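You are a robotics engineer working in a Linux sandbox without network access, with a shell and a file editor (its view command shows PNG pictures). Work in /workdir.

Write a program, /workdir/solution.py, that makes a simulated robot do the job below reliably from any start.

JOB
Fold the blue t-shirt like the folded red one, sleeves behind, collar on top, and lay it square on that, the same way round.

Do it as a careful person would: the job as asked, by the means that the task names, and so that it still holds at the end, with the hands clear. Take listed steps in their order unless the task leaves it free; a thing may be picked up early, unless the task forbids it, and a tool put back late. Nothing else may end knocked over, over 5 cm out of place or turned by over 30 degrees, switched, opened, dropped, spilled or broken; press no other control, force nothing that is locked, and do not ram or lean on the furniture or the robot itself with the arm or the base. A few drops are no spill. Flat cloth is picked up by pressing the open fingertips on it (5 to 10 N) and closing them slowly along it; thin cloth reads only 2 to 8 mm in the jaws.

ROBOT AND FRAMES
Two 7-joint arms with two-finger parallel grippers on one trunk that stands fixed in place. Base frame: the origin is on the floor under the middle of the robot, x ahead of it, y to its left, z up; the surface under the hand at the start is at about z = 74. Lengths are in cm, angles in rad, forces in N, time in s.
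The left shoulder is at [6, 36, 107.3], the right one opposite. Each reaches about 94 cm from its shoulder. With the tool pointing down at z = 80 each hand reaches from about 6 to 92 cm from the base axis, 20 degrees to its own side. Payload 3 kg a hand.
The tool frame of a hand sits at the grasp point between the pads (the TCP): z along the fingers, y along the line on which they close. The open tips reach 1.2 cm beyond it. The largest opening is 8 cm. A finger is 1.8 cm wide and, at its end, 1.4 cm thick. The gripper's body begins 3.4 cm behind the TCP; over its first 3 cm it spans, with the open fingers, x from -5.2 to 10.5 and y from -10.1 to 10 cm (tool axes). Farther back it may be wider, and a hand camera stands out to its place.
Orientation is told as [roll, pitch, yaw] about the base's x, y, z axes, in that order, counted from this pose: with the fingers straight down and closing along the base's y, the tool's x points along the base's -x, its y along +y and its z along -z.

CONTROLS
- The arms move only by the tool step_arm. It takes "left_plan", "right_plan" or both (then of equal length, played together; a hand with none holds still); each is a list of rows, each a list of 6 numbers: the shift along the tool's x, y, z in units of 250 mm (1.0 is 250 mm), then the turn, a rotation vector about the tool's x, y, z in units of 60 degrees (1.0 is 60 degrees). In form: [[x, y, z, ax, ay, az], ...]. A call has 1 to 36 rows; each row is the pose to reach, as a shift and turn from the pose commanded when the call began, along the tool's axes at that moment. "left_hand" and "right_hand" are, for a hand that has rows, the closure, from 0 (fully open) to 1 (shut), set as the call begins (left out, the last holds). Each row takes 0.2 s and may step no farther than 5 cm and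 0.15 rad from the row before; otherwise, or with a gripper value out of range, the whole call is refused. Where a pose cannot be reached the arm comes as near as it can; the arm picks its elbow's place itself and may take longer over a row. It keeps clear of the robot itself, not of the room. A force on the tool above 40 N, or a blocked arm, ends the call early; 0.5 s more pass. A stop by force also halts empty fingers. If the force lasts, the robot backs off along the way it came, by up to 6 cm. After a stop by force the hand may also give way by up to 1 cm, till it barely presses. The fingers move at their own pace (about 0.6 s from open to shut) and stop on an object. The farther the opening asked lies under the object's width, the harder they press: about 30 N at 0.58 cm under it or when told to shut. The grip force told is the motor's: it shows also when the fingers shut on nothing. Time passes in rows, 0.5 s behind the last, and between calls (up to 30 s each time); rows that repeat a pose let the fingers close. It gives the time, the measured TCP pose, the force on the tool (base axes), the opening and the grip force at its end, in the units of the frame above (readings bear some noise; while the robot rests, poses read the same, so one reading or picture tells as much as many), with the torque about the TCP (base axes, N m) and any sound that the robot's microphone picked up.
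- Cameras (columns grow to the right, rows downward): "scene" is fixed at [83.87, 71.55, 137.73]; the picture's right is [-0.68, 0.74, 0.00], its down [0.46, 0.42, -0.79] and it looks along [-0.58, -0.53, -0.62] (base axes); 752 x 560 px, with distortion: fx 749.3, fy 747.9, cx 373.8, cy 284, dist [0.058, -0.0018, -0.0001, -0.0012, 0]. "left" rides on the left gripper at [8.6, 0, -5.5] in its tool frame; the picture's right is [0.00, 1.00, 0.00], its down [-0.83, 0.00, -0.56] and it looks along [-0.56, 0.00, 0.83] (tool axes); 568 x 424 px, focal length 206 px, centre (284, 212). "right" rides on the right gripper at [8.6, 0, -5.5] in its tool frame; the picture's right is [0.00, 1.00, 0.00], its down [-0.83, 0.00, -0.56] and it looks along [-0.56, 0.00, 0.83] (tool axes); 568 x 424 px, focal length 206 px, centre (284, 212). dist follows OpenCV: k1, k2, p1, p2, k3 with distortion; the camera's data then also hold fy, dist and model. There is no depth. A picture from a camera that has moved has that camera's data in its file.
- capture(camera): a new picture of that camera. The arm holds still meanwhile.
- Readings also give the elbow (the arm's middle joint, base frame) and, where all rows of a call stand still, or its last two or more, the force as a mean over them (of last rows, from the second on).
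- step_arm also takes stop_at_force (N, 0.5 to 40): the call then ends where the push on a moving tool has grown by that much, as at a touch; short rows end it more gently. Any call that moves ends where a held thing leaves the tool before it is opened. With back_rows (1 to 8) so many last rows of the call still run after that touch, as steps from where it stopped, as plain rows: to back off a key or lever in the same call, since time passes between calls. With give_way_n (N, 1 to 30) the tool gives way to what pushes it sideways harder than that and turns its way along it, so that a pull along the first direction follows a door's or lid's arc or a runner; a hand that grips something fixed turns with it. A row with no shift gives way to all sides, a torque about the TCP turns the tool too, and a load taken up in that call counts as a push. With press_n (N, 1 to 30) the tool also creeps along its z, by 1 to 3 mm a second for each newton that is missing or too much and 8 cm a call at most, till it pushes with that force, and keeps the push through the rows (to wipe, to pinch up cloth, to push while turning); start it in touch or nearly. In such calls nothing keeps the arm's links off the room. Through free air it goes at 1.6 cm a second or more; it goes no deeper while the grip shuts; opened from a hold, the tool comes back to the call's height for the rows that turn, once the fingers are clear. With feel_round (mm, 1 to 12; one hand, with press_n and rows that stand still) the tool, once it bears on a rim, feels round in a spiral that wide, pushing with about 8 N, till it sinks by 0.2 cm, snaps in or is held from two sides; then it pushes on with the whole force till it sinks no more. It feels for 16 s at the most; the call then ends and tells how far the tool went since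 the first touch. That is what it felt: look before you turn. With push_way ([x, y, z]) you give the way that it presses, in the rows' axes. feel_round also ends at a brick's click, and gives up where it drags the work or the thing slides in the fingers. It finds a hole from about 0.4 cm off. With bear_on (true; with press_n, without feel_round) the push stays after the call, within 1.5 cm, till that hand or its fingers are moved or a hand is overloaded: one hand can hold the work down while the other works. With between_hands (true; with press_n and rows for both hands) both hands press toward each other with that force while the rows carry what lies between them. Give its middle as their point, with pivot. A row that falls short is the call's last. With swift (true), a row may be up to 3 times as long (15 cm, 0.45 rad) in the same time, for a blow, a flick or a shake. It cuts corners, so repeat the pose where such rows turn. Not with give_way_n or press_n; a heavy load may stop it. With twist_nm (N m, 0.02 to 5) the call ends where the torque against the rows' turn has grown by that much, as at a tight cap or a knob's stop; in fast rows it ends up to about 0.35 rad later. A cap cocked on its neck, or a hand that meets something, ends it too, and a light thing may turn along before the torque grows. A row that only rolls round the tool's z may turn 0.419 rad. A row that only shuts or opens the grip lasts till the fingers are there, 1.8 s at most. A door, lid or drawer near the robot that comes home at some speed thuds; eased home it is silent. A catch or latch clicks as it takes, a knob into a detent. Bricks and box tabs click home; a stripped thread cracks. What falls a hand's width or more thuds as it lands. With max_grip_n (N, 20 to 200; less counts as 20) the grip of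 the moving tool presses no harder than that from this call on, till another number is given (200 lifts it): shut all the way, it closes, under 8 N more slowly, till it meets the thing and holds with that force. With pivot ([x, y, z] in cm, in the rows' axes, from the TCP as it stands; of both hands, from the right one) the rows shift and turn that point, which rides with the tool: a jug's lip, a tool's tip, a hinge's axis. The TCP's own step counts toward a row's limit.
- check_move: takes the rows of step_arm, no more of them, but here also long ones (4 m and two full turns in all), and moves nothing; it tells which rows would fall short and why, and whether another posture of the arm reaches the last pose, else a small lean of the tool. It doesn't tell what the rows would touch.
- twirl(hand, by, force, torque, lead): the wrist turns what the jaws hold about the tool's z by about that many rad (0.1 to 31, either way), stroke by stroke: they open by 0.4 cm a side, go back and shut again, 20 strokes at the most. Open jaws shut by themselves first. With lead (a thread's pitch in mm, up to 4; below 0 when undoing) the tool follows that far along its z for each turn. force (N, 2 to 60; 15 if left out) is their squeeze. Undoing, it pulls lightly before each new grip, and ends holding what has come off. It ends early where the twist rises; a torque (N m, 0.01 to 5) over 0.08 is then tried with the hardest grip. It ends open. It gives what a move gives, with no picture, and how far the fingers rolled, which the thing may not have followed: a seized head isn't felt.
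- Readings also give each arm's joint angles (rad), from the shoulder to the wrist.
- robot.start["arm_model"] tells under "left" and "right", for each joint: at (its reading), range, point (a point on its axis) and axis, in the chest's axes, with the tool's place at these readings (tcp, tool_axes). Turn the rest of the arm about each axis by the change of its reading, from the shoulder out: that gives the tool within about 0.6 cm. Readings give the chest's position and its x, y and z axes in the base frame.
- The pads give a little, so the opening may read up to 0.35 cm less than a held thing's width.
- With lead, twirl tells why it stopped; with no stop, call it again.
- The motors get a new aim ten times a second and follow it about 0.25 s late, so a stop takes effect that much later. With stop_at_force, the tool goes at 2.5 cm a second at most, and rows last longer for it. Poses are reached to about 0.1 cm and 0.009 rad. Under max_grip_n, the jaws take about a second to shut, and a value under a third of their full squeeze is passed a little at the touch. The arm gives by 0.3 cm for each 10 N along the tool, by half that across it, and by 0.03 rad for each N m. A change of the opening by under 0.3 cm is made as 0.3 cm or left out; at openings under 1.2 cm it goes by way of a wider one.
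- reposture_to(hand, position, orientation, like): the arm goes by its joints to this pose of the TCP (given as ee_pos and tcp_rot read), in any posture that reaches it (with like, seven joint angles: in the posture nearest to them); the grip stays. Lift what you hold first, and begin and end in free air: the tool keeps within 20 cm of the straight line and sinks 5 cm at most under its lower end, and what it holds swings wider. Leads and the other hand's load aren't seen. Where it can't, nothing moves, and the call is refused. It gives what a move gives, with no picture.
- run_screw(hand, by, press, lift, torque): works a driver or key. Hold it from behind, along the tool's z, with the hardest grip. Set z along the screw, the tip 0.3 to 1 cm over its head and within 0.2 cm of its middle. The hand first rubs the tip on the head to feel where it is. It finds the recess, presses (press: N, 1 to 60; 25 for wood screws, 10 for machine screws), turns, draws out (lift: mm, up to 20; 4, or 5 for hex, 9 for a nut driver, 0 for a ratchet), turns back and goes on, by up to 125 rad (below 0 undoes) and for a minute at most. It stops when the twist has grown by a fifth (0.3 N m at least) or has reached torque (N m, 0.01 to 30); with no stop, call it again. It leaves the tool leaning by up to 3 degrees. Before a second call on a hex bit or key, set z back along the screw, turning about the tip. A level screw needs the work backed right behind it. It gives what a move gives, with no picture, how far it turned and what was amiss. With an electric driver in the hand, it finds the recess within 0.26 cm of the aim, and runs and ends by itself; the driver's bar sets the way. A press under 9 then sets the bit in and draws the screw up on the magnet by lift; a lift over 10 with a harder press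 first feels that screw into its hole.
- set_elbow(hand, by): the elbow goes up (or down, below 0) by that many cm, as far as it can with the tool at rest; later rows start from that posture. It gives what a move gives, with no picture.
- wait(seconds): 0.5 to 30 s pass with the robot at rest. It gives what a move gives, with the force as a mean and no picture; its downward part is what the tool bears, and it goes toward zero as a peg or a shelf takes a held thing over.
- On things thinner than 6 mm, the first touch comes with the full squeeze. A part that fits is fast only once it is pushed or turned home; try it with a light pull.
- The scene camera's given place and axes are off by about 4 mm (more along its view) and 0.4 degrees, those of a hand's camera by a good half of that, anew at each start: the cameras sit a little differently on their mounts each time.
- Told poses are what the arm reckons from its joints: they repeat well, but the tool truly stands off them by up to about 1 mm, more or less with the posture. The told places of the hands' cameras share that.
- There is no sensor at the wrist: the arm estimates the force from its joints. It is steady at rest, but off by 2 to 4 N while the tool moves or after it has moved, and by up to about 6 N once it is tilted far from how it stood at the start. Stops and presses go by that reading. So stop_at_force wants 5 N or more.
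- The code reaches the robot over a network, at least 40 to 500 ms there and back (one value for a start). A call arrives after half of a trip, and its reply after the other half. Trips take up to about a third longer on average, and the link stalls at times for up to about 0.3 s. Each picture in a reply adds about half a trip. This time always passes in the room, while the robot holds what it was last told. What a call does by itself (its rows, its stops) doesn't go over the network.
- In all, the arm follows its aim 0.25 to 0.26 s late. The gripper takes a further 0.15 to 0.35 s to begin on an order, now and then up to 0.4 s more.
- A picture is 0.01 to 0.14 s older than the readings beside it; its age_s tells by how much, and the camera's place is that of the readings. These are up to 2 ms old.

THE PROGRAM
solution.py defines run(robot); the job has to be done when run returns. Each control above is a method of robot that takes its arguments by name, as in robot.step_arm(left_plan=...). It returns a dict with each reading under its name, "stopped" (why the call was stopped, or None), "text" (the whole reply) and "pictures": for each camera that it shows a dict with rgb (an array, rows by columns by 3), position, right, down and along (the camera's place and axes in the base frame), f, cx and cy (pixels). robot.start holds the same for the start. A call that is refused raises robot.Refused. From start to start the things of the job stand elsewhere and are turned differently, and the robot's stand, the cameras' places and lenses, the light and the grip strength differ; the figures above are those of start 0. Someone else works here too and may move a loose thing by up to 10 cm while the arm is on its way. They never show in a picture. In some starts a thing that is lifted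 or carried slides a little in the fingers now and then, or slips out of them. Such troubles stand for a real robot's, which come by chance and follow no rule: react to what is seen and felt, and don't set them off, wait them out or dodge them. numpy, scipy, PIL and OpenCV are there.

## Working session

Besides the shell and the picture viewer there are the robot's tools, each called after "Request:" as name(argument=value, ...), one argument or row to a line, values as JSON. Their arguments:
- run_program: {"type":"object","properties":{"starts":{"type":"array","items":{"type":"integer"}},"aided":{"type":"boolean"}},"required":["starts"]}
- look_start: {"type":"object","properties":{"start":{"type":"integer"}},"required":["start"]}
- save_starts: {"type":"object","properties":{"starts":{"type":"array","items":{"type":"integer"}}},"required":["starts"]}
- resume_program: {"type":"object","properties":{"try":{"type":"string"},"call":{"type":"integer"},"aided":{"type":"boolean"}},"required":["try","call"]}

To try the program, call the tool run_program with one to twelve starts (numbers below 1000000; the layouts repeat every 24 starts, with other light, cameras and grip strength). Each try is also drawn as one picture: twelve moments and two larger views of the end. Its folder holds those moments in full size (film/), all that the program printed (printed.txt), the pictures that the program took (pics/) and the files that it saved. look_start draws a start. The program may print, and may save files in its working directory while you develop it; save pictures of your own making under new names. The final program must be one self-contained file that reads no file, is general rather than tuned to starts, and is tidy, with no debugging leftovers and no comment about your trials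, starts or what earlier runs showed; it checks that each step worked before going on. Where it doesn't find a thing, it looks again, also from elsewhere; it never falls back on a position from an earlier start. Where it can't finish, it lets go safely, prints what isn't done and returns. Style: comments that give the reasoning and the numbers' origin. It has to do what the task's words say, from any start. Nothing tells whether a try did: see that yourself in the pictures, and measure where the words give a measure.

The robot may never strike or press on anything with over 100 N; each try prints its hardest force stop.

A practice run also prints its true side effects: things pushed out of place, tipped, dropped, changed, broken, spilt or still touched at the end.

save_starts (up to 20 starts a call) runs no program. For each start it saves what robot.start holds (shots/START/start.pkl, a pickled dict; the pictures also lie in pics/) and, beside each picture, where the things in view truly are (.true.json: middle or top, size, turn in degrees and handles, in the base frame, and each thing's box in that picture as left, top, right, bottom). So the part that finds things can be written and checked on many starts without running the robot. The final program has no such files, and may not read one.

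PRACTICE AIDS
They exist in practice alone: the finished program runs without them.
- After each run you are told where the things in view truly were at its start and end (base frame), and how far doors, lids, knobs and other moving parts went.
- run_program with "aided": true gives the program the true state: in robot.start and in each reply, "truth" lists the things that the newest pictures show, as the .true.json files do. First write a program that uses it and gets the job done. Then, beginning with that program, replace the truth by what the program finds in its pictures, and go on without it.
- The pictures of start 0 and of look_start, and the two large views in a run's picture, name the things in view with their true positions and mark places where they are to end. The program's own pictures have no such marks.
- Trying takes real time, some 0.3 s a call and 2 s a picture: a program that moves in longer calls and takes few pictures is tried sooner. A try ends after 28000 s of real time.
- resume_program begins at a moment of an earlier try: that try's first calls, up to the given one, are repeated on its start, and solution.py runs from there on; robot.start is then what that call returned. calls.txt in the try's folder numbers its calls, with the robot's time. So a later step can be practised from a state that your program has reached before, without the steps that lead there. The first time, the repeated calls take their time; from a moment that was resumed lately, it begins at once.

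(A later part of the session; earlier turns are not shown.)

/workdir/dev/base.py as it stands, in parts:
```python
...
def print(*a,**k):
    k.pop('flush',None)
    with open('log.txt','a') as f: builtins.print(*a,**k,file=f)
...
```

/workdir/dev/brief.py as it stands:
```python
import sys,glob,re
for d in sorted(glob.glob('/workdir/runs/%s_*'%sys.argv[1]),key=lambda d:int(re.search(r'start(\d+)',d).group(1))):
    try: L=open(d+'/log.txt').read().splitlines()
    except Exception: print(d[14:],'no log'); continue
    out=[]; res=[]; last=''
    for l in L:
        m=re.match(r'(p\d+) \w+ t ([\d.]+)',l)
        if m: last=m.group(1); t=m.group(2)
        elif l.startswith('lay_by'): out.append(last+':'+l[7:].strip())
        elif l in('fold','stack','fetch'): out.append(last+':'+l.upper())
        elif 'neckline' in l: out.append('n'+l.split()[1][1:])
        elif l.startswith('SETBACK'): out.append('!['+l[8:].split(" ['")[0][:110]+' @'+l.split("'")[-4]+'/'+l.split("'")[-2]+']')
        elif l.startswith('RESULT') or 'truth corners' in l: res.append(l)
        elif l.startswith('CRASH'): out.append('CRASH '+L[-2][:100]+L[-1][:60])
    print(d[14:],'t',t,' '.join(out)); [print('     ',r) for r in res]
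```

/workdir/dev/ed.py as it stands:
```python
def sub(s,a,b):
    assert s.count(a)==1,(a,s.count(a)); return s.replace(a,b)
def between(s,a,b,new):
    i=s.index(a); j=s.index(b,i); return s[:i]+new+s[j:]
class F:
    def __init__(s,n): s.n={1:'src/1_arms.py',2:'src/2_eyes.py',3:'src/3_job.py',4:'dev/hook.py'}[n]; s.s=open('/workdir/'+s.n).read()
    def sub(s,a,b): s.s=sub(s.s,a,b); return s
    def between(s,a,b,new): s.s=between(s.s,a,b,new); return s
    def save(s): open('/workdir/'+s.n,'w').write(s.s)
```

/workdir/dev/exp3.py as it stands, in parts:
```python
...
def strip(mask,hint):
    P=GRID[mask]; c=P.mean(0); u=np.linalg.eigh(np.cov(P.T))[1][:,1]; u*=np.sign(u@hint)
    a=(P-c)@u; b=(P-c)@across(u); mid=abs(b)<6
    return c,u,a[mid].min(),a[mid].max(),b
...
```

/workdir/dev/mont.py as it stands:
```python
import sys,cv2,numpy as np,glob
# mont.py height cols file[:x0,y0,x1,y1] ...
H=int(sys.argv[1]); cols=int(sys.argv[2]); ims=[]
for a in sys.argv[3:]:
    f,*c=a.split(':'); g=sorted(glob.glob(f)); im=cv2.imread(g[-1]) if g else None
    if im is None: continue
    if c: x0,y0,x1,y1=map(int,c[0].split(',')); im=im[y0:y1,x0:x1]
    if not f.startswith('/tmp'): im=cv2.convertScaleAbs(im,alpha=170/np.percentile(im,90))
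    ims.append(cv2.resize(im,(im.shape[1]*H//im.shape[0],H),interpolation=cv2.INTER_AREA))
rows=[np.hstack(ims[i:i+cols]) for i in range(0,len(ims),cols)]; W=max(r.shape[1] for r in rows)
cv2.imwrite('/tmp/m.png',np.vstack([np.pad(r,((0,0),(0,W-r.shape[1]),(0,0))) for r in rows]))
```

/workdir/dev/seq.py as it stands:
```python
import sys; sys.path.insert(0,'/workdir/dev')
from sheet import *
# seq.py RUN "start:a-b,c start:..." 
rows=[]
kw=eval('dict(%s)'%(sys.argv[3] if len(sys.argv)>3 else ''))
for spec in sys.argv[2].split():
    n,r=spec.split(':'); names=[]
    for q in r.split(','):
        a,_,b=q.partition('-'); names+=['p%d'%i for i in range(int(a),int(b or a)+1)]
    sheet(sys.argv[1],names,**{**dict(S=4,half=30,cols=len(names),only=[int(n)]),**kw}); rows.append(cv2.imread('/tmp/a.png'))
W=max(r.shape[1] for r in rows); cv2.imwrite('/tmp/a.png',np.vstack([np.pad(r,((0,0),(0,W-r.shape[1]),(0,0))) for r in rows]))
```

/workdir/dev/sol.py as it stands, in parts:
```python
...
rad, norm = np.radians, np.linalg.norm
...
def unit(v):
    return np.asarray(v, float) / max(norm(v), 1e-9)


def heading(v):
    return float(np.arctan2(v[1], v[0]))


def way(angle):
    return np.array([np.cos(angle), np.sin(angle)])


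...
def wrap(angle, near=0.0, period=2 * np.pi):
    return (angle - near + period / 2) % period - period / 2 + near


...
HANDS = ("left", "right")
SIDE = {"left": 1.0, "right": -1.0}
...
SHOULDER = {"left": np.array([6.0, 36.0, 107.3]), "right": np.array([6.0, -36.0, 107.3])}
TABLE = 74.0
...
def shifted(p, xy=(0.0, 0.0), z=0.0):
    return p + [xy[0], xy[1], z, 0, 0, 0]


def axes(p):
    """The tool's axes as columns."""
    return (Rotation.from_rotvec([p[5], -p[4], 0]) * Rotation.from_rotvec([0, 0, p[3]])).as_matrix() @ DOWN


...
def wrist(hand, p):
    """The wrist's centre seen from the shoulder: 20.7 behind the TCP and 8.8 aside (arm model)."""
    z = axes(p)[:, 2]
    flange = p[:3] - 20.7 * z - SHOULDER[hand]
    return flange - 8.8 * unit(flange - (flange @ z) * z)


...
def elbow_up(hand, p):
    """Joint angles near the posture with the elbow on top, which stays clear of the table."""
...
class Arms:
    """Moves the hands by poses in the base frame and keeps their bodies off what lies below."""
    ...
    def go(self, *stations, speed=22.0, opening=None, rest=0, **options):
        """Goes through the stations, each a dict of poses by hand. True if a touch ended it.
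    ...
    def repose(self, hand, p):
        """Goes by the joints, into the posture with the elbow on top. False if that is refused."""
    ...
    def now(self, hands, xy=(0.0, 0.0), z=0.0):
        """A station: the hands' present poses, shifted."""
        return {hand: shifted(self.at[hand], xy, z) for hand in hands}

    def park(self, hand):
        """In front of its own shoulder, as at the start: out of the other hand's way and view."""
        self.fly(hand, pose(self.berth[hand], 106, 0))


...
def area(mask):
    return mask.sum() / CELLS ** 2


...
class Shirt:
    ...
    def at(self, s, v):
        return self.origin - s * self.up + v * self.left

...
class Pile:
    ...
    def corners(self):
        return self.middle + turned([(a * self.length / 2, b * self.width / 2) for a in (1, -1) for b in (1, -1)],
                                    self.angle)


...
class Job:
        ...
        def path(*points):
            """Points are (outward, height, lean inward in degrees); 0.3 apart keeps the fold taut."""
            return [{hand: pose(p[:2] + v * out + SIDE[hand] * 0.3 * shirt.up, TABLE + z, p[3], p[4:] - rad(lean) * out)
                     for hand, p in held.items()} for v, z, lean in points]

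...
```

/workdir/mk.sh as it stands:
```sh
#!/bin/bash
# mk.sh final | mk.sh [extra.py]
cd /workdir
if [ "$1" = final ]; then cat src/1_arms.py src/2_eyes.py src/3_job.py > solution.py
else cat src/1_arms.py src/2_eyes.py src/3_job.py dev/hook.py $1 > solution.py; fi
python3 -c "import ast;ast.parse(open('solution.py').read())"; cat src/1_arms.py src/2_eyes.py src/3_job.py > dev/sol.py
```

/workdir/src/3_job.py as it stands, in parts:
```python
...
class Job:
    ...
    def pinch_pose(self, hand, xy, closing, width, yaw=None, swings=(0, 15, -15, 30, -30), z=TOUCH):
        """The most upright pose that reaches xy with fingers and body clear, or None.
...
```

```bash
cd /workdir && python3 dev/brief.py 059 | grep -v "truth corners" | cut -c1-420; grep -h -B2 -A2 "SETBACK" runs/059_start71/log.txt runs/059_start69/log.txt | cut -c1-250; python3 dev/sheet.py 059 end "cols=6,S=9,half=16,z=79.2"
```

```text
059_start56 t 280.7 p4:ends p7:hem n.073 p9:FOLD p11:STACK n.140 n.114
      RESULT [] u -12.41 11.47 v -10.03 10.11 w [18.5, 19.3, 19.4] fill 0.89 red 0.0
      RESULT [] u -12.34 11.61 v -10.11 10.2 w [18.7, 19.4, 19.8] fill 0.9 red 0.0
059_start69 t 594.3 p4:ends ![stopped in row 3 (left hand): the force on the tool passed its limit at 40 N (the readings are from after the  @pinch/go] p6:ends p9:corners p10:hem p11:corners p12:corners p12:hem ![an arm fell short @pinch/go] ![an arm fell short @clear_hands/go] ![an arm fell short @clear_hands/go] p14:ends p17:corners p18:hem p19:corners n.125 p21:FOLD p23:STACK n.094 n.089
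      RESULT [] u -11.59 12.29 v -10.0 10.24 w [16.0, 18.9, 20.0] fill 0.84 red 0.0
      RESULT [] u -11.74 12.37 v -10.16 10.48 w [16.6, 19.3, 20.4] fill 0.84 red 0.0
059_start71 t 520.4 p4:ends p7:corners p8:corners p8:hem ![an arm fell short @pinch/go] ![an arm fell short @clear_hands/go] ![an arm fell short @clear_hands/go] p9:corners p9:hem ![an arm fell short @pinch/go] ![an arm fell short @clear_hands/go] ![an arm fell short @clear_hands/go] p11:ends p14:corners p15:hem n.068 p17:FOLD p19:STACK n.096 n.092
      RESULT [] u -11.5 11.43 v -9.6 9.82 w [17.9, 18.9, 19.3] fill 0.9 red 0.0
      RESULT [] u -11.79 11.45 v -9.79 9.93 w [18.1, 19.1, 19.6] fill 0.9 red 0.0
059_start96 t 270.6 p4:ends p7:hem n.072 p9:FOLD p11:STACK n.107 n.113
      RESULT [] u -12.59 11.0 v -9.17 10.06 w [17.8, 18.1, 19.1] fill 0.89 red 0.0
      RESULT [] u -12.59 10.78 v -9.17 10.17 w [18.3, 18.7, 19.3] fill 0.91 red 0.0
059_start97 t 339.0 p4:ends p7:corners p8:corners p9:hem n.077 p11:FOLD p13:STACK n.110 n.113
      RESULT [] u -12.0 11.64 v -10.98 9.95 w [18.5, 20.4, 20.7] fill 0.89 red 0.0
      RESULT [] u -12.09 11.59 v -10.93 10.0 w [18.7, 20.4, 20.8] fill 0.89 red 0.0
059_start98 t 259.0 p4:ends p7:hem n.067 p9:FOLD p11:STACK n.106 n.104
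      RESULT [] u -11.63 11.74 v -10.52 10.22 w [17.7, 19.2, 20.6] fill 0.86 red 0.0
      RESULT [] u -11.73 11.63 v -10.53 10.24 w [18.0, 19.5, 20.7] fill 0.88 red 0.0
059_start99 t 271.1 p4:ends p7:hem n.078 p9:FOLD p11:STACK n.069 n.115
      RESULT [] u -11.39 12.01 v -10.75 9.25 w [17.3, 19.0, 19.9] fill 0.88 red 0.0
      RESULT [] u -11.47 12.09 v -10.75 9.57 w [17.9, 19.2, 20.2] fill 0.88 red 0.0
059_start100 t 261.1 p4:ends p7:hem n.071 p9:FOLD p11:STACK n.095 n.121
      RESULT [] u -12.18 11.48 v -9.37 10.59 w [17.5, 18.9, 19.8] fill 0.89 red 0.0
      RESULT [] u -12.15 11.71 v -9.34 10.65 w [18.0, 19.2, 19.8] fill 0.9 red 0.0
059_start101 t 369.7 p4:ends p7:corners p8:corners p9:hem n.081 p11:FOLD p13:STACK n.112 n.102
      RESULT [] u -11.22 12.18 v -9.58 8.67 w [16.8, 17.6, 17.9] fill 0.91 red 0.0
      RESULT [] u -11.44 12.2 v -9.76 8.72 w [17.5, 17.8, 18.1] fill 0.91 red 0.0
059_start102 t 267.7 p4:ends p7:hem n.108 p9:FOLD p11:STACK n.121 n.095
      RESULT [] u -11.77 11.48 v -11.0 9.5 w [17.5, 19.0, 20.0] fill 0.86 red 0.0
      RESULT [] u -11.77 11.48 v -11.0 9.0 w [18.0, 18.8, 19.5] fill 0.88 red 0.0
059_start103 t 248.8 p4:ends p7:hem n.081 p9:FOLD p11:STACK n.109 n.118
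      RESULT [] u -11.53 10.94 v -9.62 8.95 w [16.9, 17.6, 18.4] fill 0.9 red 0.0
      RESULT [] u -11.53 11.2 v -9.9 8.95 w [17.1, 17.9, 18.6] fill 0.9 red 0.0
059_start104 t 274.8 p4:ends p7:hem n.077 p9:FOLD p12:STACK n.133 n.117
      RESULT [] u -11.94 11.29 v -9.99 10.42 w [18.4, 19.4, 20.2] fill 0.89 red 0.0
      RESULT [] u -11.97 11.21 v -10.06 10.32 w [18.7, 19.5, 20.4] fill 0.89 red 0.0
lay_by_corners
lay_by_hem
SETBACK an arm fell short ['lay_by_hem', 'take_two', 'pinch', 'go']
   at L[82.9, 3.1, 83.3] y-139 l[22, -2] w3.99 R[59.0, -6.2, 82.1] y-35 l[0, 0] w4.03 elbow [38.19, 31.4, 110.0] F [1.8, -1.6, 1.0] [-0.4, 1.5, -0.6]
set_down
SETBACK an arm fell short ['run', 'set_down', 'clear_hands', 'go']
   at L[82.9, 3.1, 83.3] y-139 l[22, -2] w3.99 R[59.0, -6.2, 82.1] y-35 l[0, 0] w5.02 elbow [38.19, 31.4, 110.0] F [1.8, -1.6, 0.9] [-0.3, 1.5, -0.6]
   REFUSED right [59.0, -4.2, 85.1] [-35.2, 0.0, 0.0] L[82.9, 3.1, 83.3] y-139 l[22, -2] w3.99 R[59.0, -6.2, 82.1] y-35 l[0, 0] w5.02
SETBACK an arm fell short ['run', 'set_down', 'clear_hands', 'go']
   at L[82.9, 3.1, 83.3] y-139 l[22, -2] w3.99 R[59.0, -6.2, 82.1] y-35 l[0, 0] w5.02 elbow [38.19, 31.4, 110.0] F [1.8, -1.4, 1.0] [-0.3, 1.5, -0.6]
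   REFUSED right [59.0, -4.2, 85.1] [-35.2, 0.0, 0.0] L[82.9, 3.1, 83.3] y-139 l[22, -2] w3.99 R[59.0, -6.2, 82.1] y-35 l[0, 0] w5.02
--
lay_by_corners
lay_by_hem
SETBACK an arm fell short ['lay_by_hem', 'take_two', 'pinch', 'go']
   at L[82.9, 3.1, 83.3] y-139 l[22, -2] w3.99 R[59.1, -6.2, 82.1] y-34 l[0, 0] w4.03 elbow [38.01, 30.71, 110.8] F [0.2, -0.7, 0.3] [-0.4, 1.3, -0.2]
set_down
SETBACK an arm fell short ['run', 'set_down', 'clear_hands', 'go']
   at L[82.9, 3.1, 83.3] y-139 l[22, -2] w3.99 R[59.1, -6.2, 82.1] y-34 l[0, 0] w5.02 elbow [38.01, 30.71, 110.8] F [0.2, -0.5, 0.2] [-0.5, 0.9, -0.3]
   REFUSED right [59.1, -4.2, 85.1] [-34.8, 0.1, -0.2] L[82.9, 3.1, 83.3] y-139 l[22, -2] w3.99 R[59.1, -6.2, 82.1] y-34 l[0, 0] w5.02
SETBACK an arm fell short ['run', 'set_down', 'clear_hands', 'go']
   at L[82.9, 3.1, 83.3] y-139 l[22, -2] w3.99 R[59.1, -6.2, 82.1] y-34 l[0, 0] w5.02 elbow [38.01, 30.71, 110.8] F [0.2, -0.6, 0.3] [-0.6, 0.9, -0.3]
   REFUSED right [59.1, -4.2, 85.1] [-34.8, 0.1, -0.2] L[82.9, 3.1, 83.3] y-139 l[22, -2] w3.99 R[59.1, -6.2, 82.1] y-34 l[0, 0] w5.02
--
p4 left t 23.9 top 81.1 own [[60.4, 1.3, 74.2], [62.8, 7.0, 74.2], [59.1, 9.3, 75.0], [65.8, -2.7, 74.1]] neck [70.8, 5.7, 75.5]
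lay_by_ends
SETBACK stopped in row 3 (left hand): the force on the tool passed its limit at 40 N (the readings are from after the stop); the commanded pose is now the measured one ['lay_by_ends', 'pinch', 'go']
   at L[65.2, -6.2, 75.2] y-115 l[0, 0] w2.45 R[42.0, -36.0, 106.0] y0 l[0, 0] w7.99 elbow [31.61, 18.49, 117.39] F [0.0, -0.3, 0.5] [0.3, 0.7, -0.5]
set_down
--
lay_by_corners
lay_by_hem
SETBACK an arm fell short ['lay_by_hem', 'take_two', 'pinch', 'go']
   at L[74.8, -4.0, 78.2] y-152 l[4, -7] w3.96 R[49.7, 3.8, 77.6] y-62 l[0, 0] w4.00 elbow [37.91, 29.68, 104.1] F [0.5, -0.4, 1.4] [0.1, 0.7, -0.3]
set_down
SETBACK an arm fell short ['run', 'set_down', 'clear_hands', 'go']
   at L[74.8, -4.0, 78.2] y-152 l[4, -7] w3.96 R[49.6, 3.8, 78.6] y-62 l[0, 0] w5.00 elbow [37.91, 29.68, 104.1] F [0.6, -0.5, 1.3] [-1.3, 0.4, -1.1]
   REFUSED right [49.6, 5.8, 81.6] [-62.5, 0.2, 0.1] L[74.8, -4.0, 78.2] y-152 l[4, -7] w3.96 R[49.6, 3.8, 78.6] y-62 l[0, 0] w5.00
SETBACK an arm fell short ['run', 'set_down', 'clear_hands', 'go']
   at L[74.8, -4.0, 78.2] y-152 l[4, -7] w3.96 R[49.7, 3.8, 78.8] y-62 l[0, 0] w5.00 elbow [37.91, 29.68, 104.1] F [0.7, -0.5, 1.3] [-0.1, 1.7, -0.2]
   REFUSED right [49.7, 5.8, 81.8] [-62.5, 0.2, 0.1] L[74.8, -4.0, 78.2] y-152 l[4, -7] w3.96 R[49.7, 3.8, 78.8] y-62 l[0, 0] w5.00
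```

View /tmp/a.png

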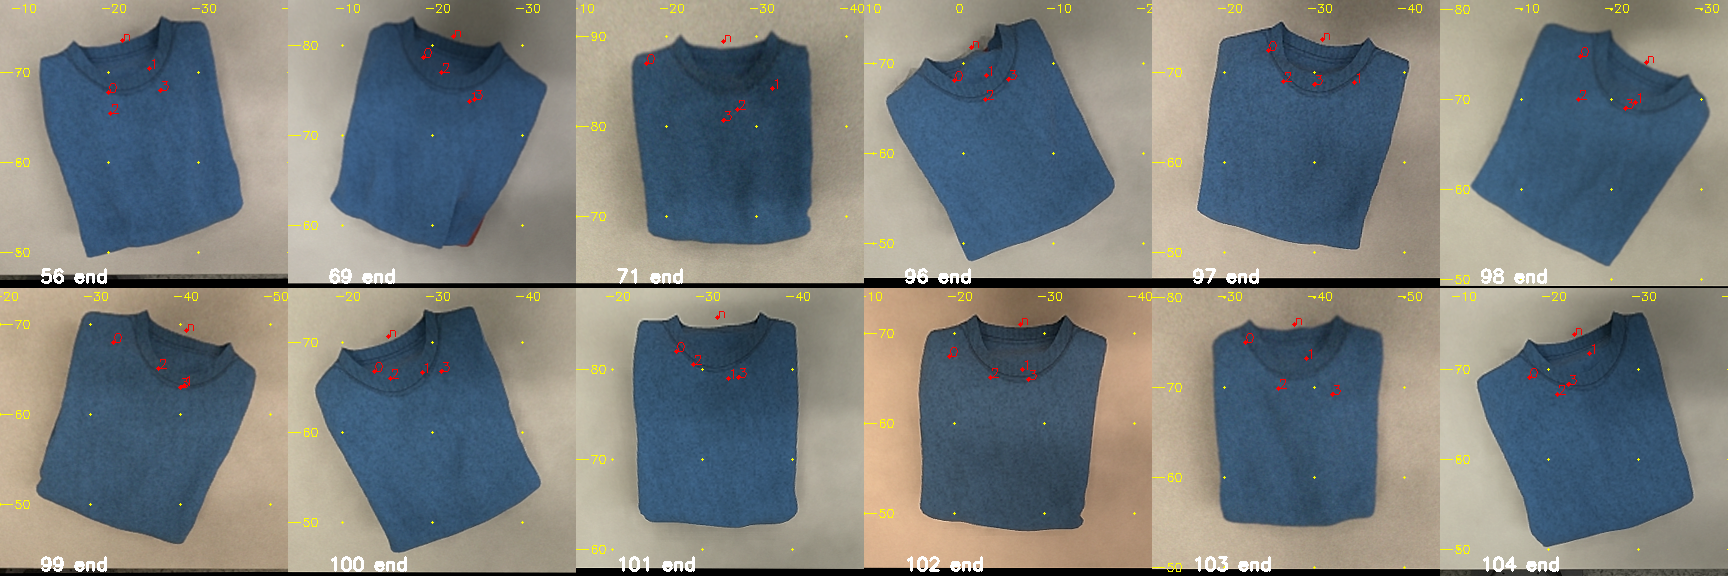

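```bash
cd /workdir && cat > /tmp/c.py <<'EOF'
import sys,glob,re; sys.path.insert(0,'dev')
from sol import *
def line(hand,p):
    w=wrist(hand,p); q=elbow_up(hand,p); dip=q[1]+0.255
    elbow=SHOULDER[hand]+32.66*np.r_[np.sin(dip)*way(heading(w)),np.cos(dip)]
    j=[elbow,SHOULDER[hand]+w,p[:3]-20.7*axes(p)[:,2],p[:3]]
    return np.vstack([np.linspace(a,b,12) for a,b in zip(j,j[1:])])
def gap(P): return norm(line('left',P['left'])[:,None]-line('right',P['right']),axis=2).min()
def parse(l):
    P={}
    for m in re.finditer(r'([LR])\[([-\d.]+), ([-\d.]+), ([-\d.]+)\] y(-?\d+) l\[(-?\d+), (-?\d+)\]',l):
        v=list(map(float,m.groups()[1:])); P['left' if m.group(1)=='L' else 'right']=np.r_[v[:3],rad(v[3:])]
    return P
out=[]
for f in sorted(glob.glob('runs/05*/log.txt')+glob.glob('runs/04[18]*/log.txt')):
    ctx=''; L=open(f).read().splitlines()
    for i,l in enumerate(L):
        if l.startswith('lay_by') or l in('fold','stack','fetch'): ctx=l
        if l.startswith('   pinch') or (l.startswith('   at') and 'fell short' in L[i-1] and 'pinch' in L[i-1]):
            P=parse(l)
            if len(P)==2 and P['left'][2]<90 and P['right'][2]<90: out.append((ctx,round(gap(P),1),'BAD' if l.startswith('   at') else '',f[5:-8],P['left'][:2].tolist(),P['right'][:2].tolist()))
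for c in ('lay_by_hem','lay_by_corners','fold'):
    o=sorted([x for x in out if x[0]==c],key=lambda x:x[1]); print(c,len(o))
    for x in o[:9]: print('  ',*x[1:])
print([x for x in out if x[2]])
EOF
python3 /tmp/c.py
```

```text
lay_by_hem 151
   8.5 BAD 059_start69 [74.8, -4.0] [49.7, 3.8]
   9.6  055_start41 [77.7, 6.1] [51.5, 4.9]
   12.1  048_start1 [77.0, 4.6] [51.0, 1.4]
   12.8  041_start20 [76.8, 4.4] [50.9, 1.9]
   13.8  050_start7 [75.7, 35.2] [46.7, 31.6]
   14.2  048_start3 [76.7, 5.0] [50.7, 1.1]
   14.3  057_start63 [77.2, 5.6] [53.5, 0.9]
   14.7  048_start18 [76.4, 4.9] [50.9, 0.6]
   14.7  057_start54 [77.0, 4.0] [53.7, -1.2]
lay_by_corners 147
   10.3  056_start56 [83.0, 29.6] [53.0, 25.9]
   11.3  050_start23 [82.4, 29.6] [51.2, 30.3]
   12.2  055_start40 [79.1, 27.7] [47.6, 27.0]
   12.4  059_start97 [77.5, 28.4] [46.6, 29.6]
   13.0  053_start25 [78.6, 29.8] [47.0, 30.9]
   13.0  056_start57 [77.8, 29.3] [50.1, 23.4]
   13.2  050_start3 [76.9, 27.9] [47.5, 25.1]
   13.3  050_start18 [80.7, 29.2] [50.2, 22.8]
   13.3  056_start50 [75.7, 33.6] [45.3, 31.2]
fold 173
   11.6  041_start23 [82.6, 9.9] [52.7, 11.5]
   11.9  059_start104 [83.8, 22.6] [52.2, 24.4]
   12.3  041_start23 [82.1, 22.5] [52.4, 22.8]
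   12.4  057_start71 [83.4, 22.9] [51.9, 24.0]
   12.7  059_start71 [83.1, 23.6] [51.6, 24.0]
   12.8  059_start104 [83.2, 8.9] [51.8, 10.6]
   12.9  053_start47 [83.3, 23.3] [51.8, 23.1]
   13.0  041_start23 [82.7, 9.7] [52.7, 9.6]
   13.0  057_start95 [82.4, 21.3] [50.7, 22.5]
[('lay_by_hem', np.float64(16.8), 'BAD', '048_start23', [83.0, 2.9], [55.9, -5.7]), ('lay_by_hem', np.float64(15.7), 'BAD', '048_start23', [82.7, 2.6], [55.9, -4.0]), ('lay_by_hem', np.float64(17.1), 'BAD', '048_start23', [82.8, 2.6], [55.9, -5.8]), ('lay_by_hem', np.float64(16.7), 'BAD', '048_start23', [83.0, 2.9], [55.7, -5.5]), ('lay_by_hem', np.float64(8.5), 'BAD', '059_start69', [74.8, -4.0], [49.7, 3.8]), ('lay_by_hem', np.float64(16.4), 'BAD', '059_start71', [82.9, 3.1], [59.0, -6.2]), ('lay_by_hem', np.float64(16.4), 'BAD', '059_start71', [82.9, 3.1], [59.1, -6.2])]
```

```bash
cd /workdir && grep -B4 "fell short.*pinch" runs/059_start71/log.txt runs/059_start69/log.txt runs/048_start23/log.txt | grep -v SETB | cut -c1-200; grep -h -A1 "^lay_by_hem" runs/05*/log.txt | grep pinch | awk '{print}' | python3 -c "
import sys,re
for l in sys.stdin:
    m=re.findall(r'[LR]\[([-\d.]+), ([-\d.]+), ([-\d.]+)\] y(-?\d+) l\[(-?\d+), (-?\d+)\]',l)
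    if len(m)==2 and float(m[0][1])<12: print(l.strip()[:120])
"; python3 dev/seq.py 059 "71:7-10 69:10-13" "S=4,half=34"
```

```text
runs/059_start71/log.txt-   fit [67.4, 42.1] 98.54 area 1088.62 stray 0.0 hem/col/sides/sh [0.8, 0.5, 1.0, 0.0, 0.6, 0.0]
runs/059_start71/log.txt-   hem [58.3, -2.0] [84.0, 2.3] [-0.2, 1.0]
runs/059_start71/log.txt-lay_by_corners
runs/059_start71/log.txt-lay_by_hem
--
runs/059_start71/log.txt-   fit [67.4, 42.1] 98.46 area 1089.81 stray 0.0 hem/col/sides/sh [0.8, 0.5, 1.0, 0.0, 0.6, 0.0]
runs/059_start71/log.txt-   hem [58.3, -2.1] [84.0, 2.4] [-0.2, 1.0]
runs/059_start71/log.txt-lay_by_corners
runs/059_start71/log.txt-lay_by_hem
--
runs/059_start69/log.txt-   fit [71.6, 40.6] 79.17 area 1120.0 stray 5.88 hem/col/sides/sh [0.6, 0.5, 0.9, 0.0, 1.0, 0.1]
runs/059_start69/log.txt-   hem [48.5, 3.2] [75.3, -5.2] [0.3, 1.0]
runs/059_start69/log.txt-lay_by_corners
runs/059_start69/log.txt-lay_by_hem
--
runs/048_start23/log.txt-p7 left t 112.6 top 77.0 own [[83.9, 1.8, 74.4], [55.7, 0.2, 75.7], [61.5, 1.2, 74.7], [79.1, 32.8, 74.1]] neck [77.3, 7.0, 75.9]
runs/048_start23/log.txt-   fit [65.6, 42.0] 95.33 area 661.44 stray 0.0 hem/col/sides/sh [0.8, 0.0, 0.4, 0.9, 0.0, 0.0]
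runs/048_start23/log.txt-   hem [55.0, 0.3] [84.0, 2.0] [-0.1, 1.0]
runs/048_start23/log.txt-lay_by_hem
--
runs/048_start23/log.txt-p8 left t 139.2 top 77.0 own [[83.9, 1.8, 74.4], [55.7, 0.2, 75.7], [61.5, 1.2, 74.7], [79.1, 32.8, 74.1]] neck [77.3, 7.0, 75.9]
runs/048_start23/log.txt-   fit [65.7, 42.0] 95.4 area 663.12 stray 0.0 hem/col/sides/sh [0.8, 0.0, 0.5, 0.8, 0.0, 0.0]
runs/048_start23/log.txt-   hem [55.0, 0.3] [83.6, 1.8] [-0.1, 1.0]
runs/048_start23/log.txt-lay_by_hem
--
runs/048_start23/log.txt-p9 left t 162.4 top 77.0 own [[83.9, 1.8, 74.4], [55.7, 0.2, 75.7], [61.5, 1.2, 74.7], [79.1, 32.8, 74.1]] neck [77.3, 7.0, 75.9]
runs/048_start23/log.txt-   fit [65.4, 41.9] 95.9 area 660.94 stray 0.0 hem/col/sides/sh [0.8, 0.0, 0.4, 0.8, 0.0, 0.0]
runs/048_start23/log.txt-   hem [55.1, 0.2] [83.7, 1.7] [-0.1, 1.0]
runs/048_start23/log.txt-lay_by_hem
--
runs/048_start23/log.txt-p10 left t 186.7 top 77.0 own [[83.9, 1.8, 74.4], [55.7, 0.2, 75.7], [61.5, 1.2, 74.7], [79.1, 32.8, 74.1]] neck [77.3, 7.0, 75.9]
runs/048_start23/log.txt-   fit [65.6, 42.0] 95.66 area 662.81 stray 0.0 hem/col/sides/sh [0.8, 0.0, 0.5, 0.8, 0.0, 0.0]
runs/048_start23/log.txt-   hem [54.9, 0.6] [84.0, 2.0] [-0.1, 1.0]
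runs/048_start23/log.txt-lay_by_hem
pinch L[77.6, 6.0, 75.6] y-126 l[7, -5] w0.24 R[51.7, 1.8, 75.5] y-35 l[0, 0] w0.33
pinch L[77.7, 6.1, 75.6] y-132 l[10, 10] w0.35 R[51.5, 4.9, 75.5] y-42 l[0, 0] w0.32
pinch L[56.3, 11.9, 75.7] y-85 l[0, 0] w0.35 R[77.3, -5.4, 75.7] y184 l[0, 0] w0.29
pinch L[77.0, 4.0, 75.6] y-123 l[7, -4] w0.26 R[53.7, -1.2, 75.5] y-33 l[0, 0] w0.34
pinch L[77.2, 5.6, 75.6] y-123 l[6, -4] w0.33 R[53.5, 0.9, 75.6] y-34 l[0, 0] w0.33
pinch L[59.6, 7.4, 75.5] y-74 l[0, 0] w0.30 R[81.6, -5.0, 75.8] y30 l[14, 0] w0.27
```

View /tmp/a.png

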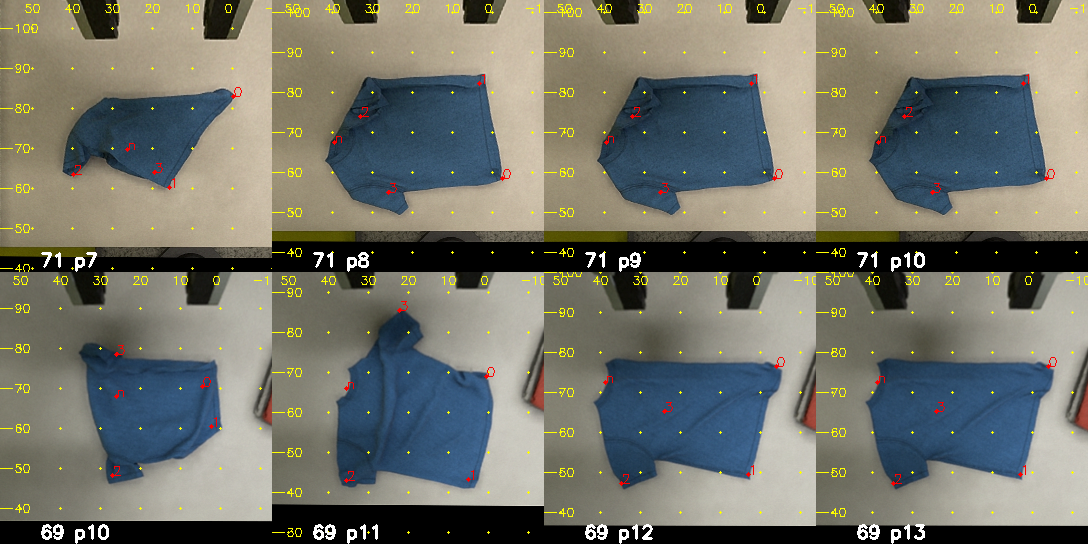

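```bash
cd /workdir && cat >> /tmp/c.py <<'EOF'
print('----')
class A:
    ground=lambda s,p: np.full(len(p),TABLE)
    headroom=Arms.headroom
class Pl:
    distance=lambda s,xy: np.full(len(xy),50.)
j=Job.__new__(Job); j.arms=A(); j.edge=40; j.wall=70; j.pile=Pl()
for right,left,up in (([58.3,-2.0],[84,2.3],[-.2,1]),([48.5,3.2],[75.3,-5.2],[.3,1]),([55,.3],[84,2],[-.1,1])):
  for sw in (0,1):
    l,r=map(np.array,(left,right) if not sw else (right,left)); along=unit(l-r); inw={h:unit(unit(up)-SIDE[h]*along) for h in HANDS}; c={'left':l,'right':r}
    turn=wrap(np.pi/2-heading(l-r))
    P={h:j.pinch_pose(h,c[h]+1.3*inw[h],inw[h],4.0,-SIDE[h]*rad(60)-turn) for h in HANDS}
    if any(p is None for p in P.values()): print(sw,'none'); continue
    w={h:SHOULDER[h]+wrist(h,P[h]) for h in HANDS}; fl={h:P[h][:3]-20.7*axes(P[h])[:,2] for h in HANDS}
    print(sw,round(np.degrees(turn)),round(gap(P),1),[np.r_[P[h][:2],np.degrees(P[h][3:])].round() for h in HANDS])
EOF
python3 /tmp/c.py | sed -n '/----/,$p'
```

```text
----
0 81 11.7 [array([  83.,    3., -140.,   23.,   -2.]), array([ 59.,  -1., -35.,   0.,   0.])]
1 -99 8.2 [array([ 59.,  -1., -35.,   0.,  -0.]), array([ 83.,   3., 220.,  30.,  26.])]
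0 107 5.8 [array([  75.,   -4., -152.,   11.,    6.]), array([ 50.,   4., -62.,   0.,   0.])]
1 -73 18.4 [array([ 50.,   4., -62.,   0.,   0.]), array([ 75.,  -4., 208.,   0.,   0.])]
0 87 7.8 [array([  83.,    3., -145.,   33.,   13.]), array([ 56.,   1., -40.,   0.,   0.])]
1 -93 11.4 [array([ 56.,   1., -40.,   0.,   0.]), array([ 83.,   3., 215.,  31.,  22.])]
```

```bash
cd /workdir && grep -h "^RESULT" runs/05[5-9]*/log.txt | awk '{for(i=1;i<=NF;i++) if($i=="fill") print $(i+1)}' | sort | uniq -c | tr '\n' ' '; ls runs/059_start69 runs/059_start69/film | tr '\n' ' '; python3 dev/seq.py 059 "69:19-27" "S=6,half=26"; python3 dev/mont.py 560 2 runs/059_start69/film/*end* 2>&1 | tail -1
```

```text
      2 0.84       3 0.86       3 0.87      10 0.88      24 0.89      30 0.9      24 0.91       7 0.92       2 0.93 runs/059_start69: calls.txt end.pkl film film.png log.txt p1.pkl p10.pkl p11.pkl p12.pkl p13.pkl p14.pkl p15.pkl p16.pkl p17.pkl p18.pkl p19.pkl p2.pkl p20.pkl p21.pkl p22.pkl p23.pkl p24.pkl p25.pkl p26.pkl p27.pkl p28.pkl p3.pkl p4.pkl p5.pkl p6.pkl p7.pkl p8.pkl p9.pkl pics printed.txt solution.py  runs/059_start69/film: 00_0s.png 01_28s.png 02_59s.png 03_81s.png 04_107s.png 05_137s.png 06_190s.png 07_239s.png 08_304s.png 09_380s.png 10_498s.png 11_605s.png ValueError: max() iterable argument is empty
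```

View /tmp/a.png

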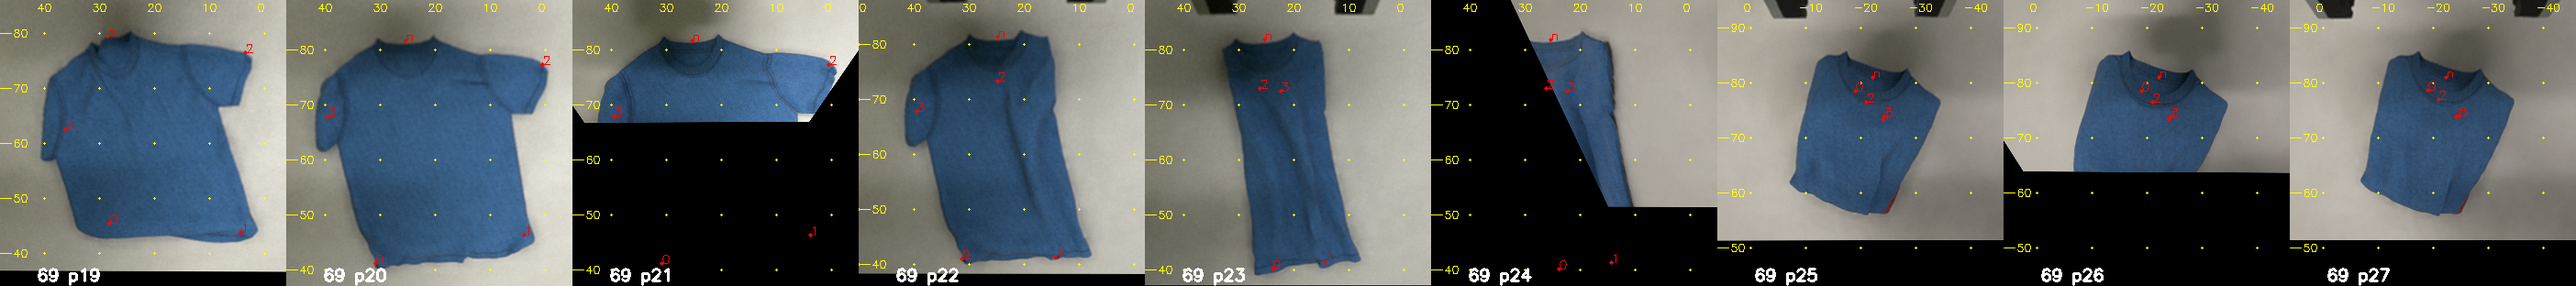

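View /workdir/runs/059_start69/film.png

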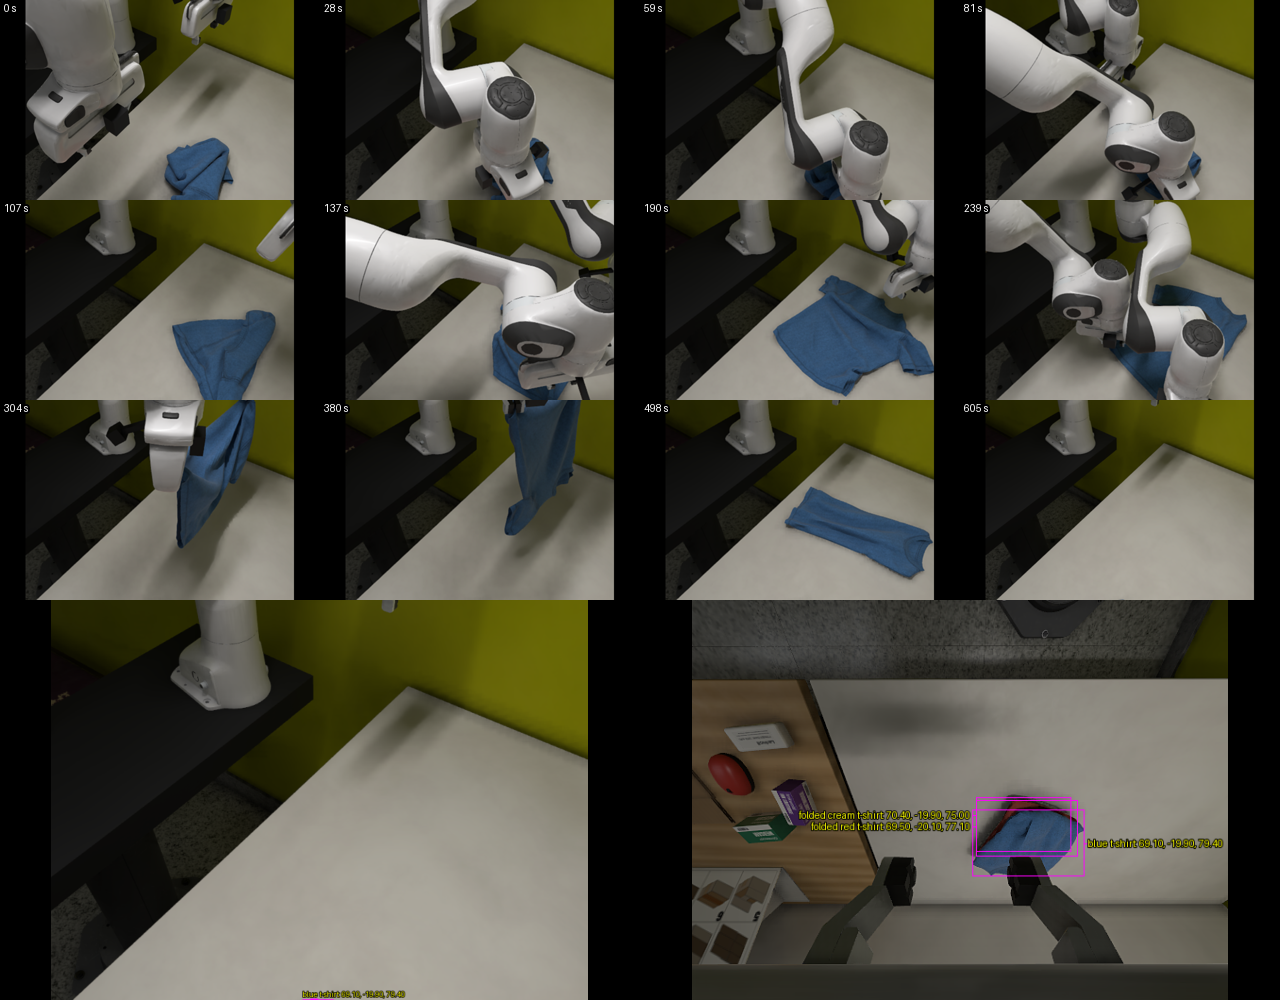

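```bash
cd /workdir && cat > /tmp/e.py <<'EOF'
import sys; sys.path.insert(0,'/workdir/dev')
from ed import F
f=F(1)
f.sub('''CAMERA = np.array([8.6, 0.0, -5.5])
''','''CAMERA = np.array([8.6, 0.0, -5.5])
''')
f.sub('''DOWN = np.diag''','''UPPER_ARM, FOREARM, HAND = 32.66, 39.28, 20.7  # link lengths from the arm model; the hand from flange to TCP
DOWN = np.diag''')
f.sub('''    """The wrist's centre seen from the shoulder: 20.7 behind the TCP and 8.8 aside (arm model)."""
    z = axes(p)[:, 2]
    flange = p[:3] - 20.7 * z - SHOULDER[hand]''','''    """The wrist's centre seen from the shoulder: it lies 8.8 beside the flange (arm model)."""
    z = axes(p)[:, 2]
    flange = p[:3] - HAND * z - SHOULDER[hand]''')
f.sub('''    upper, fore, span = 32.66, 39.28, np.clip(norm(w), 22.0, 71.0)  # link lengths, arm model
''','''    upper, fore, span = UPPER_ARM, FOREARM, np.clip(norm(w), 22.0, 71.0)
''')
f.sub('''def camera_pose(''','''def arm_gap(poses):
    """How near the middle lines of the two arms come to each other, from the elbows to the TCPs."""
    lines = []
    for hand, p in poses.items():
        w, dip = wrist(hand, p), elbow_up(hand, p)[1] + 0.255
        elbow = UPPER_ARM * np.r_[np.sin(dip) * way(heading(w)), np.cos(dip)]
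        joints = [SHOULDER[hand] + elbow, SHOULDER[hand] + w, p[:3] - HAND * axes(p)[:, 2], p[:3]]
        lines.append(np.vstack([np.linspace(a, b, 12) for a, b in zip(joints, joints[1:])]))
    return norm(lines[0][:, None] - lines[1], axis=2).min()


def camera_pose(''')
f.save()
f=F(3)
f.sub('''        # Tips that came down beside the cloth, on the bare table, are eased off it or they jam as they close.
        low = {hand: shifted(p, z=max(TABLE + 1.35 - p[2], 0)) for hand, p in arms.now(poses).items()}
''','''        # Tips that came down on the bare table, astride the cloth, are eased off it or they jam as they close.
        low = {hand: shifted(p, z=0.4 if p[2] < TABLE + 1.3 else 0.0) for hand, p in arms.now(poses).items()}
''')
f.between('''    def clear_hands(self''','''    # ---- spreading''','''    def withdraw(self, hand):
        """Opens the hand, moves it out sideways and parks it. False if it was held up."""
        arms = self.arms
        try:
            arms.go(arms.now([hand]), opening=5, rest=3)
            rise = max(0.0, TABLE + 12 - arms.at[hand][2])
            aside = np.clip(arms.berth[hand][1] - arms.at[hand][1], -10, 10)
            arms.go(arms.now([hand], z=rise / 2), arms.now([hand], (0, aside), rise))
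            arms.park(hand)
            return True
        except Setback as setback:
            print(f"The {hand} hand was held up on its way out: {setback}")
            with suppress(Setback):  # a blocked arm gets free by way of its elbow
                arms.repose(hand, shifted(arms.at[hand], (0, -SIDE[hand] * 2), 3))
            return False

    def clear_hands(self, hands=HANDS):
        """The nearer hand goes first, from under the other's forearm; one that is held up gets a second turn."""
        hands = sorted(hands, key=lambda hand: self.arms.at[hand][0])
        for _ in range(2):
            hands = [hand for hand in hands if not self.withdraw(hand)]

''')
f.sub('''        # Far to the left, the right hand would crowd the left elbow into the wall.
        if abs(turn) > rad(110) or corners["right"][1] > self.wall - 28 or any(p is None for p in poses.values()):
            return None
''','''        if abs(turn) > rad(110) or any(p is None for p in poses.values()):
            return None
        # The links are about 12 thick; and far to the left, the right hand crowds the left elbow into the wall.
        if arm_gap(poses) < 12 or corners["right"][1] > self.wall - 28:
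            return None
''')
f.sub('''"it is not square": area(blue) > 0.8 * np.ptp(u) * np.ptp(v),''','''"it is not square": area(blue) > 0.85 * np.ptp(u) * np.ptp(v),  # its own shape fills 0.9''')
f.save()
EOF
python3 /tmp/e.py && cat > dev/x18.py <<'EOF'
_fup = Job.face_up
_forced = []
def _face(self, shirt):
    r = _fup(self, shirt)
    if r and not _forced:
        _forced.append(1); log('   FORCED FLIP'); return False
    return r
Job.face_up = _face
def _stop(self, shirt): raise RuntimeError('spread done')
Job.fold = _stop
EOF
./mk.sh dev/x18.py
```

```text
(no output)
```

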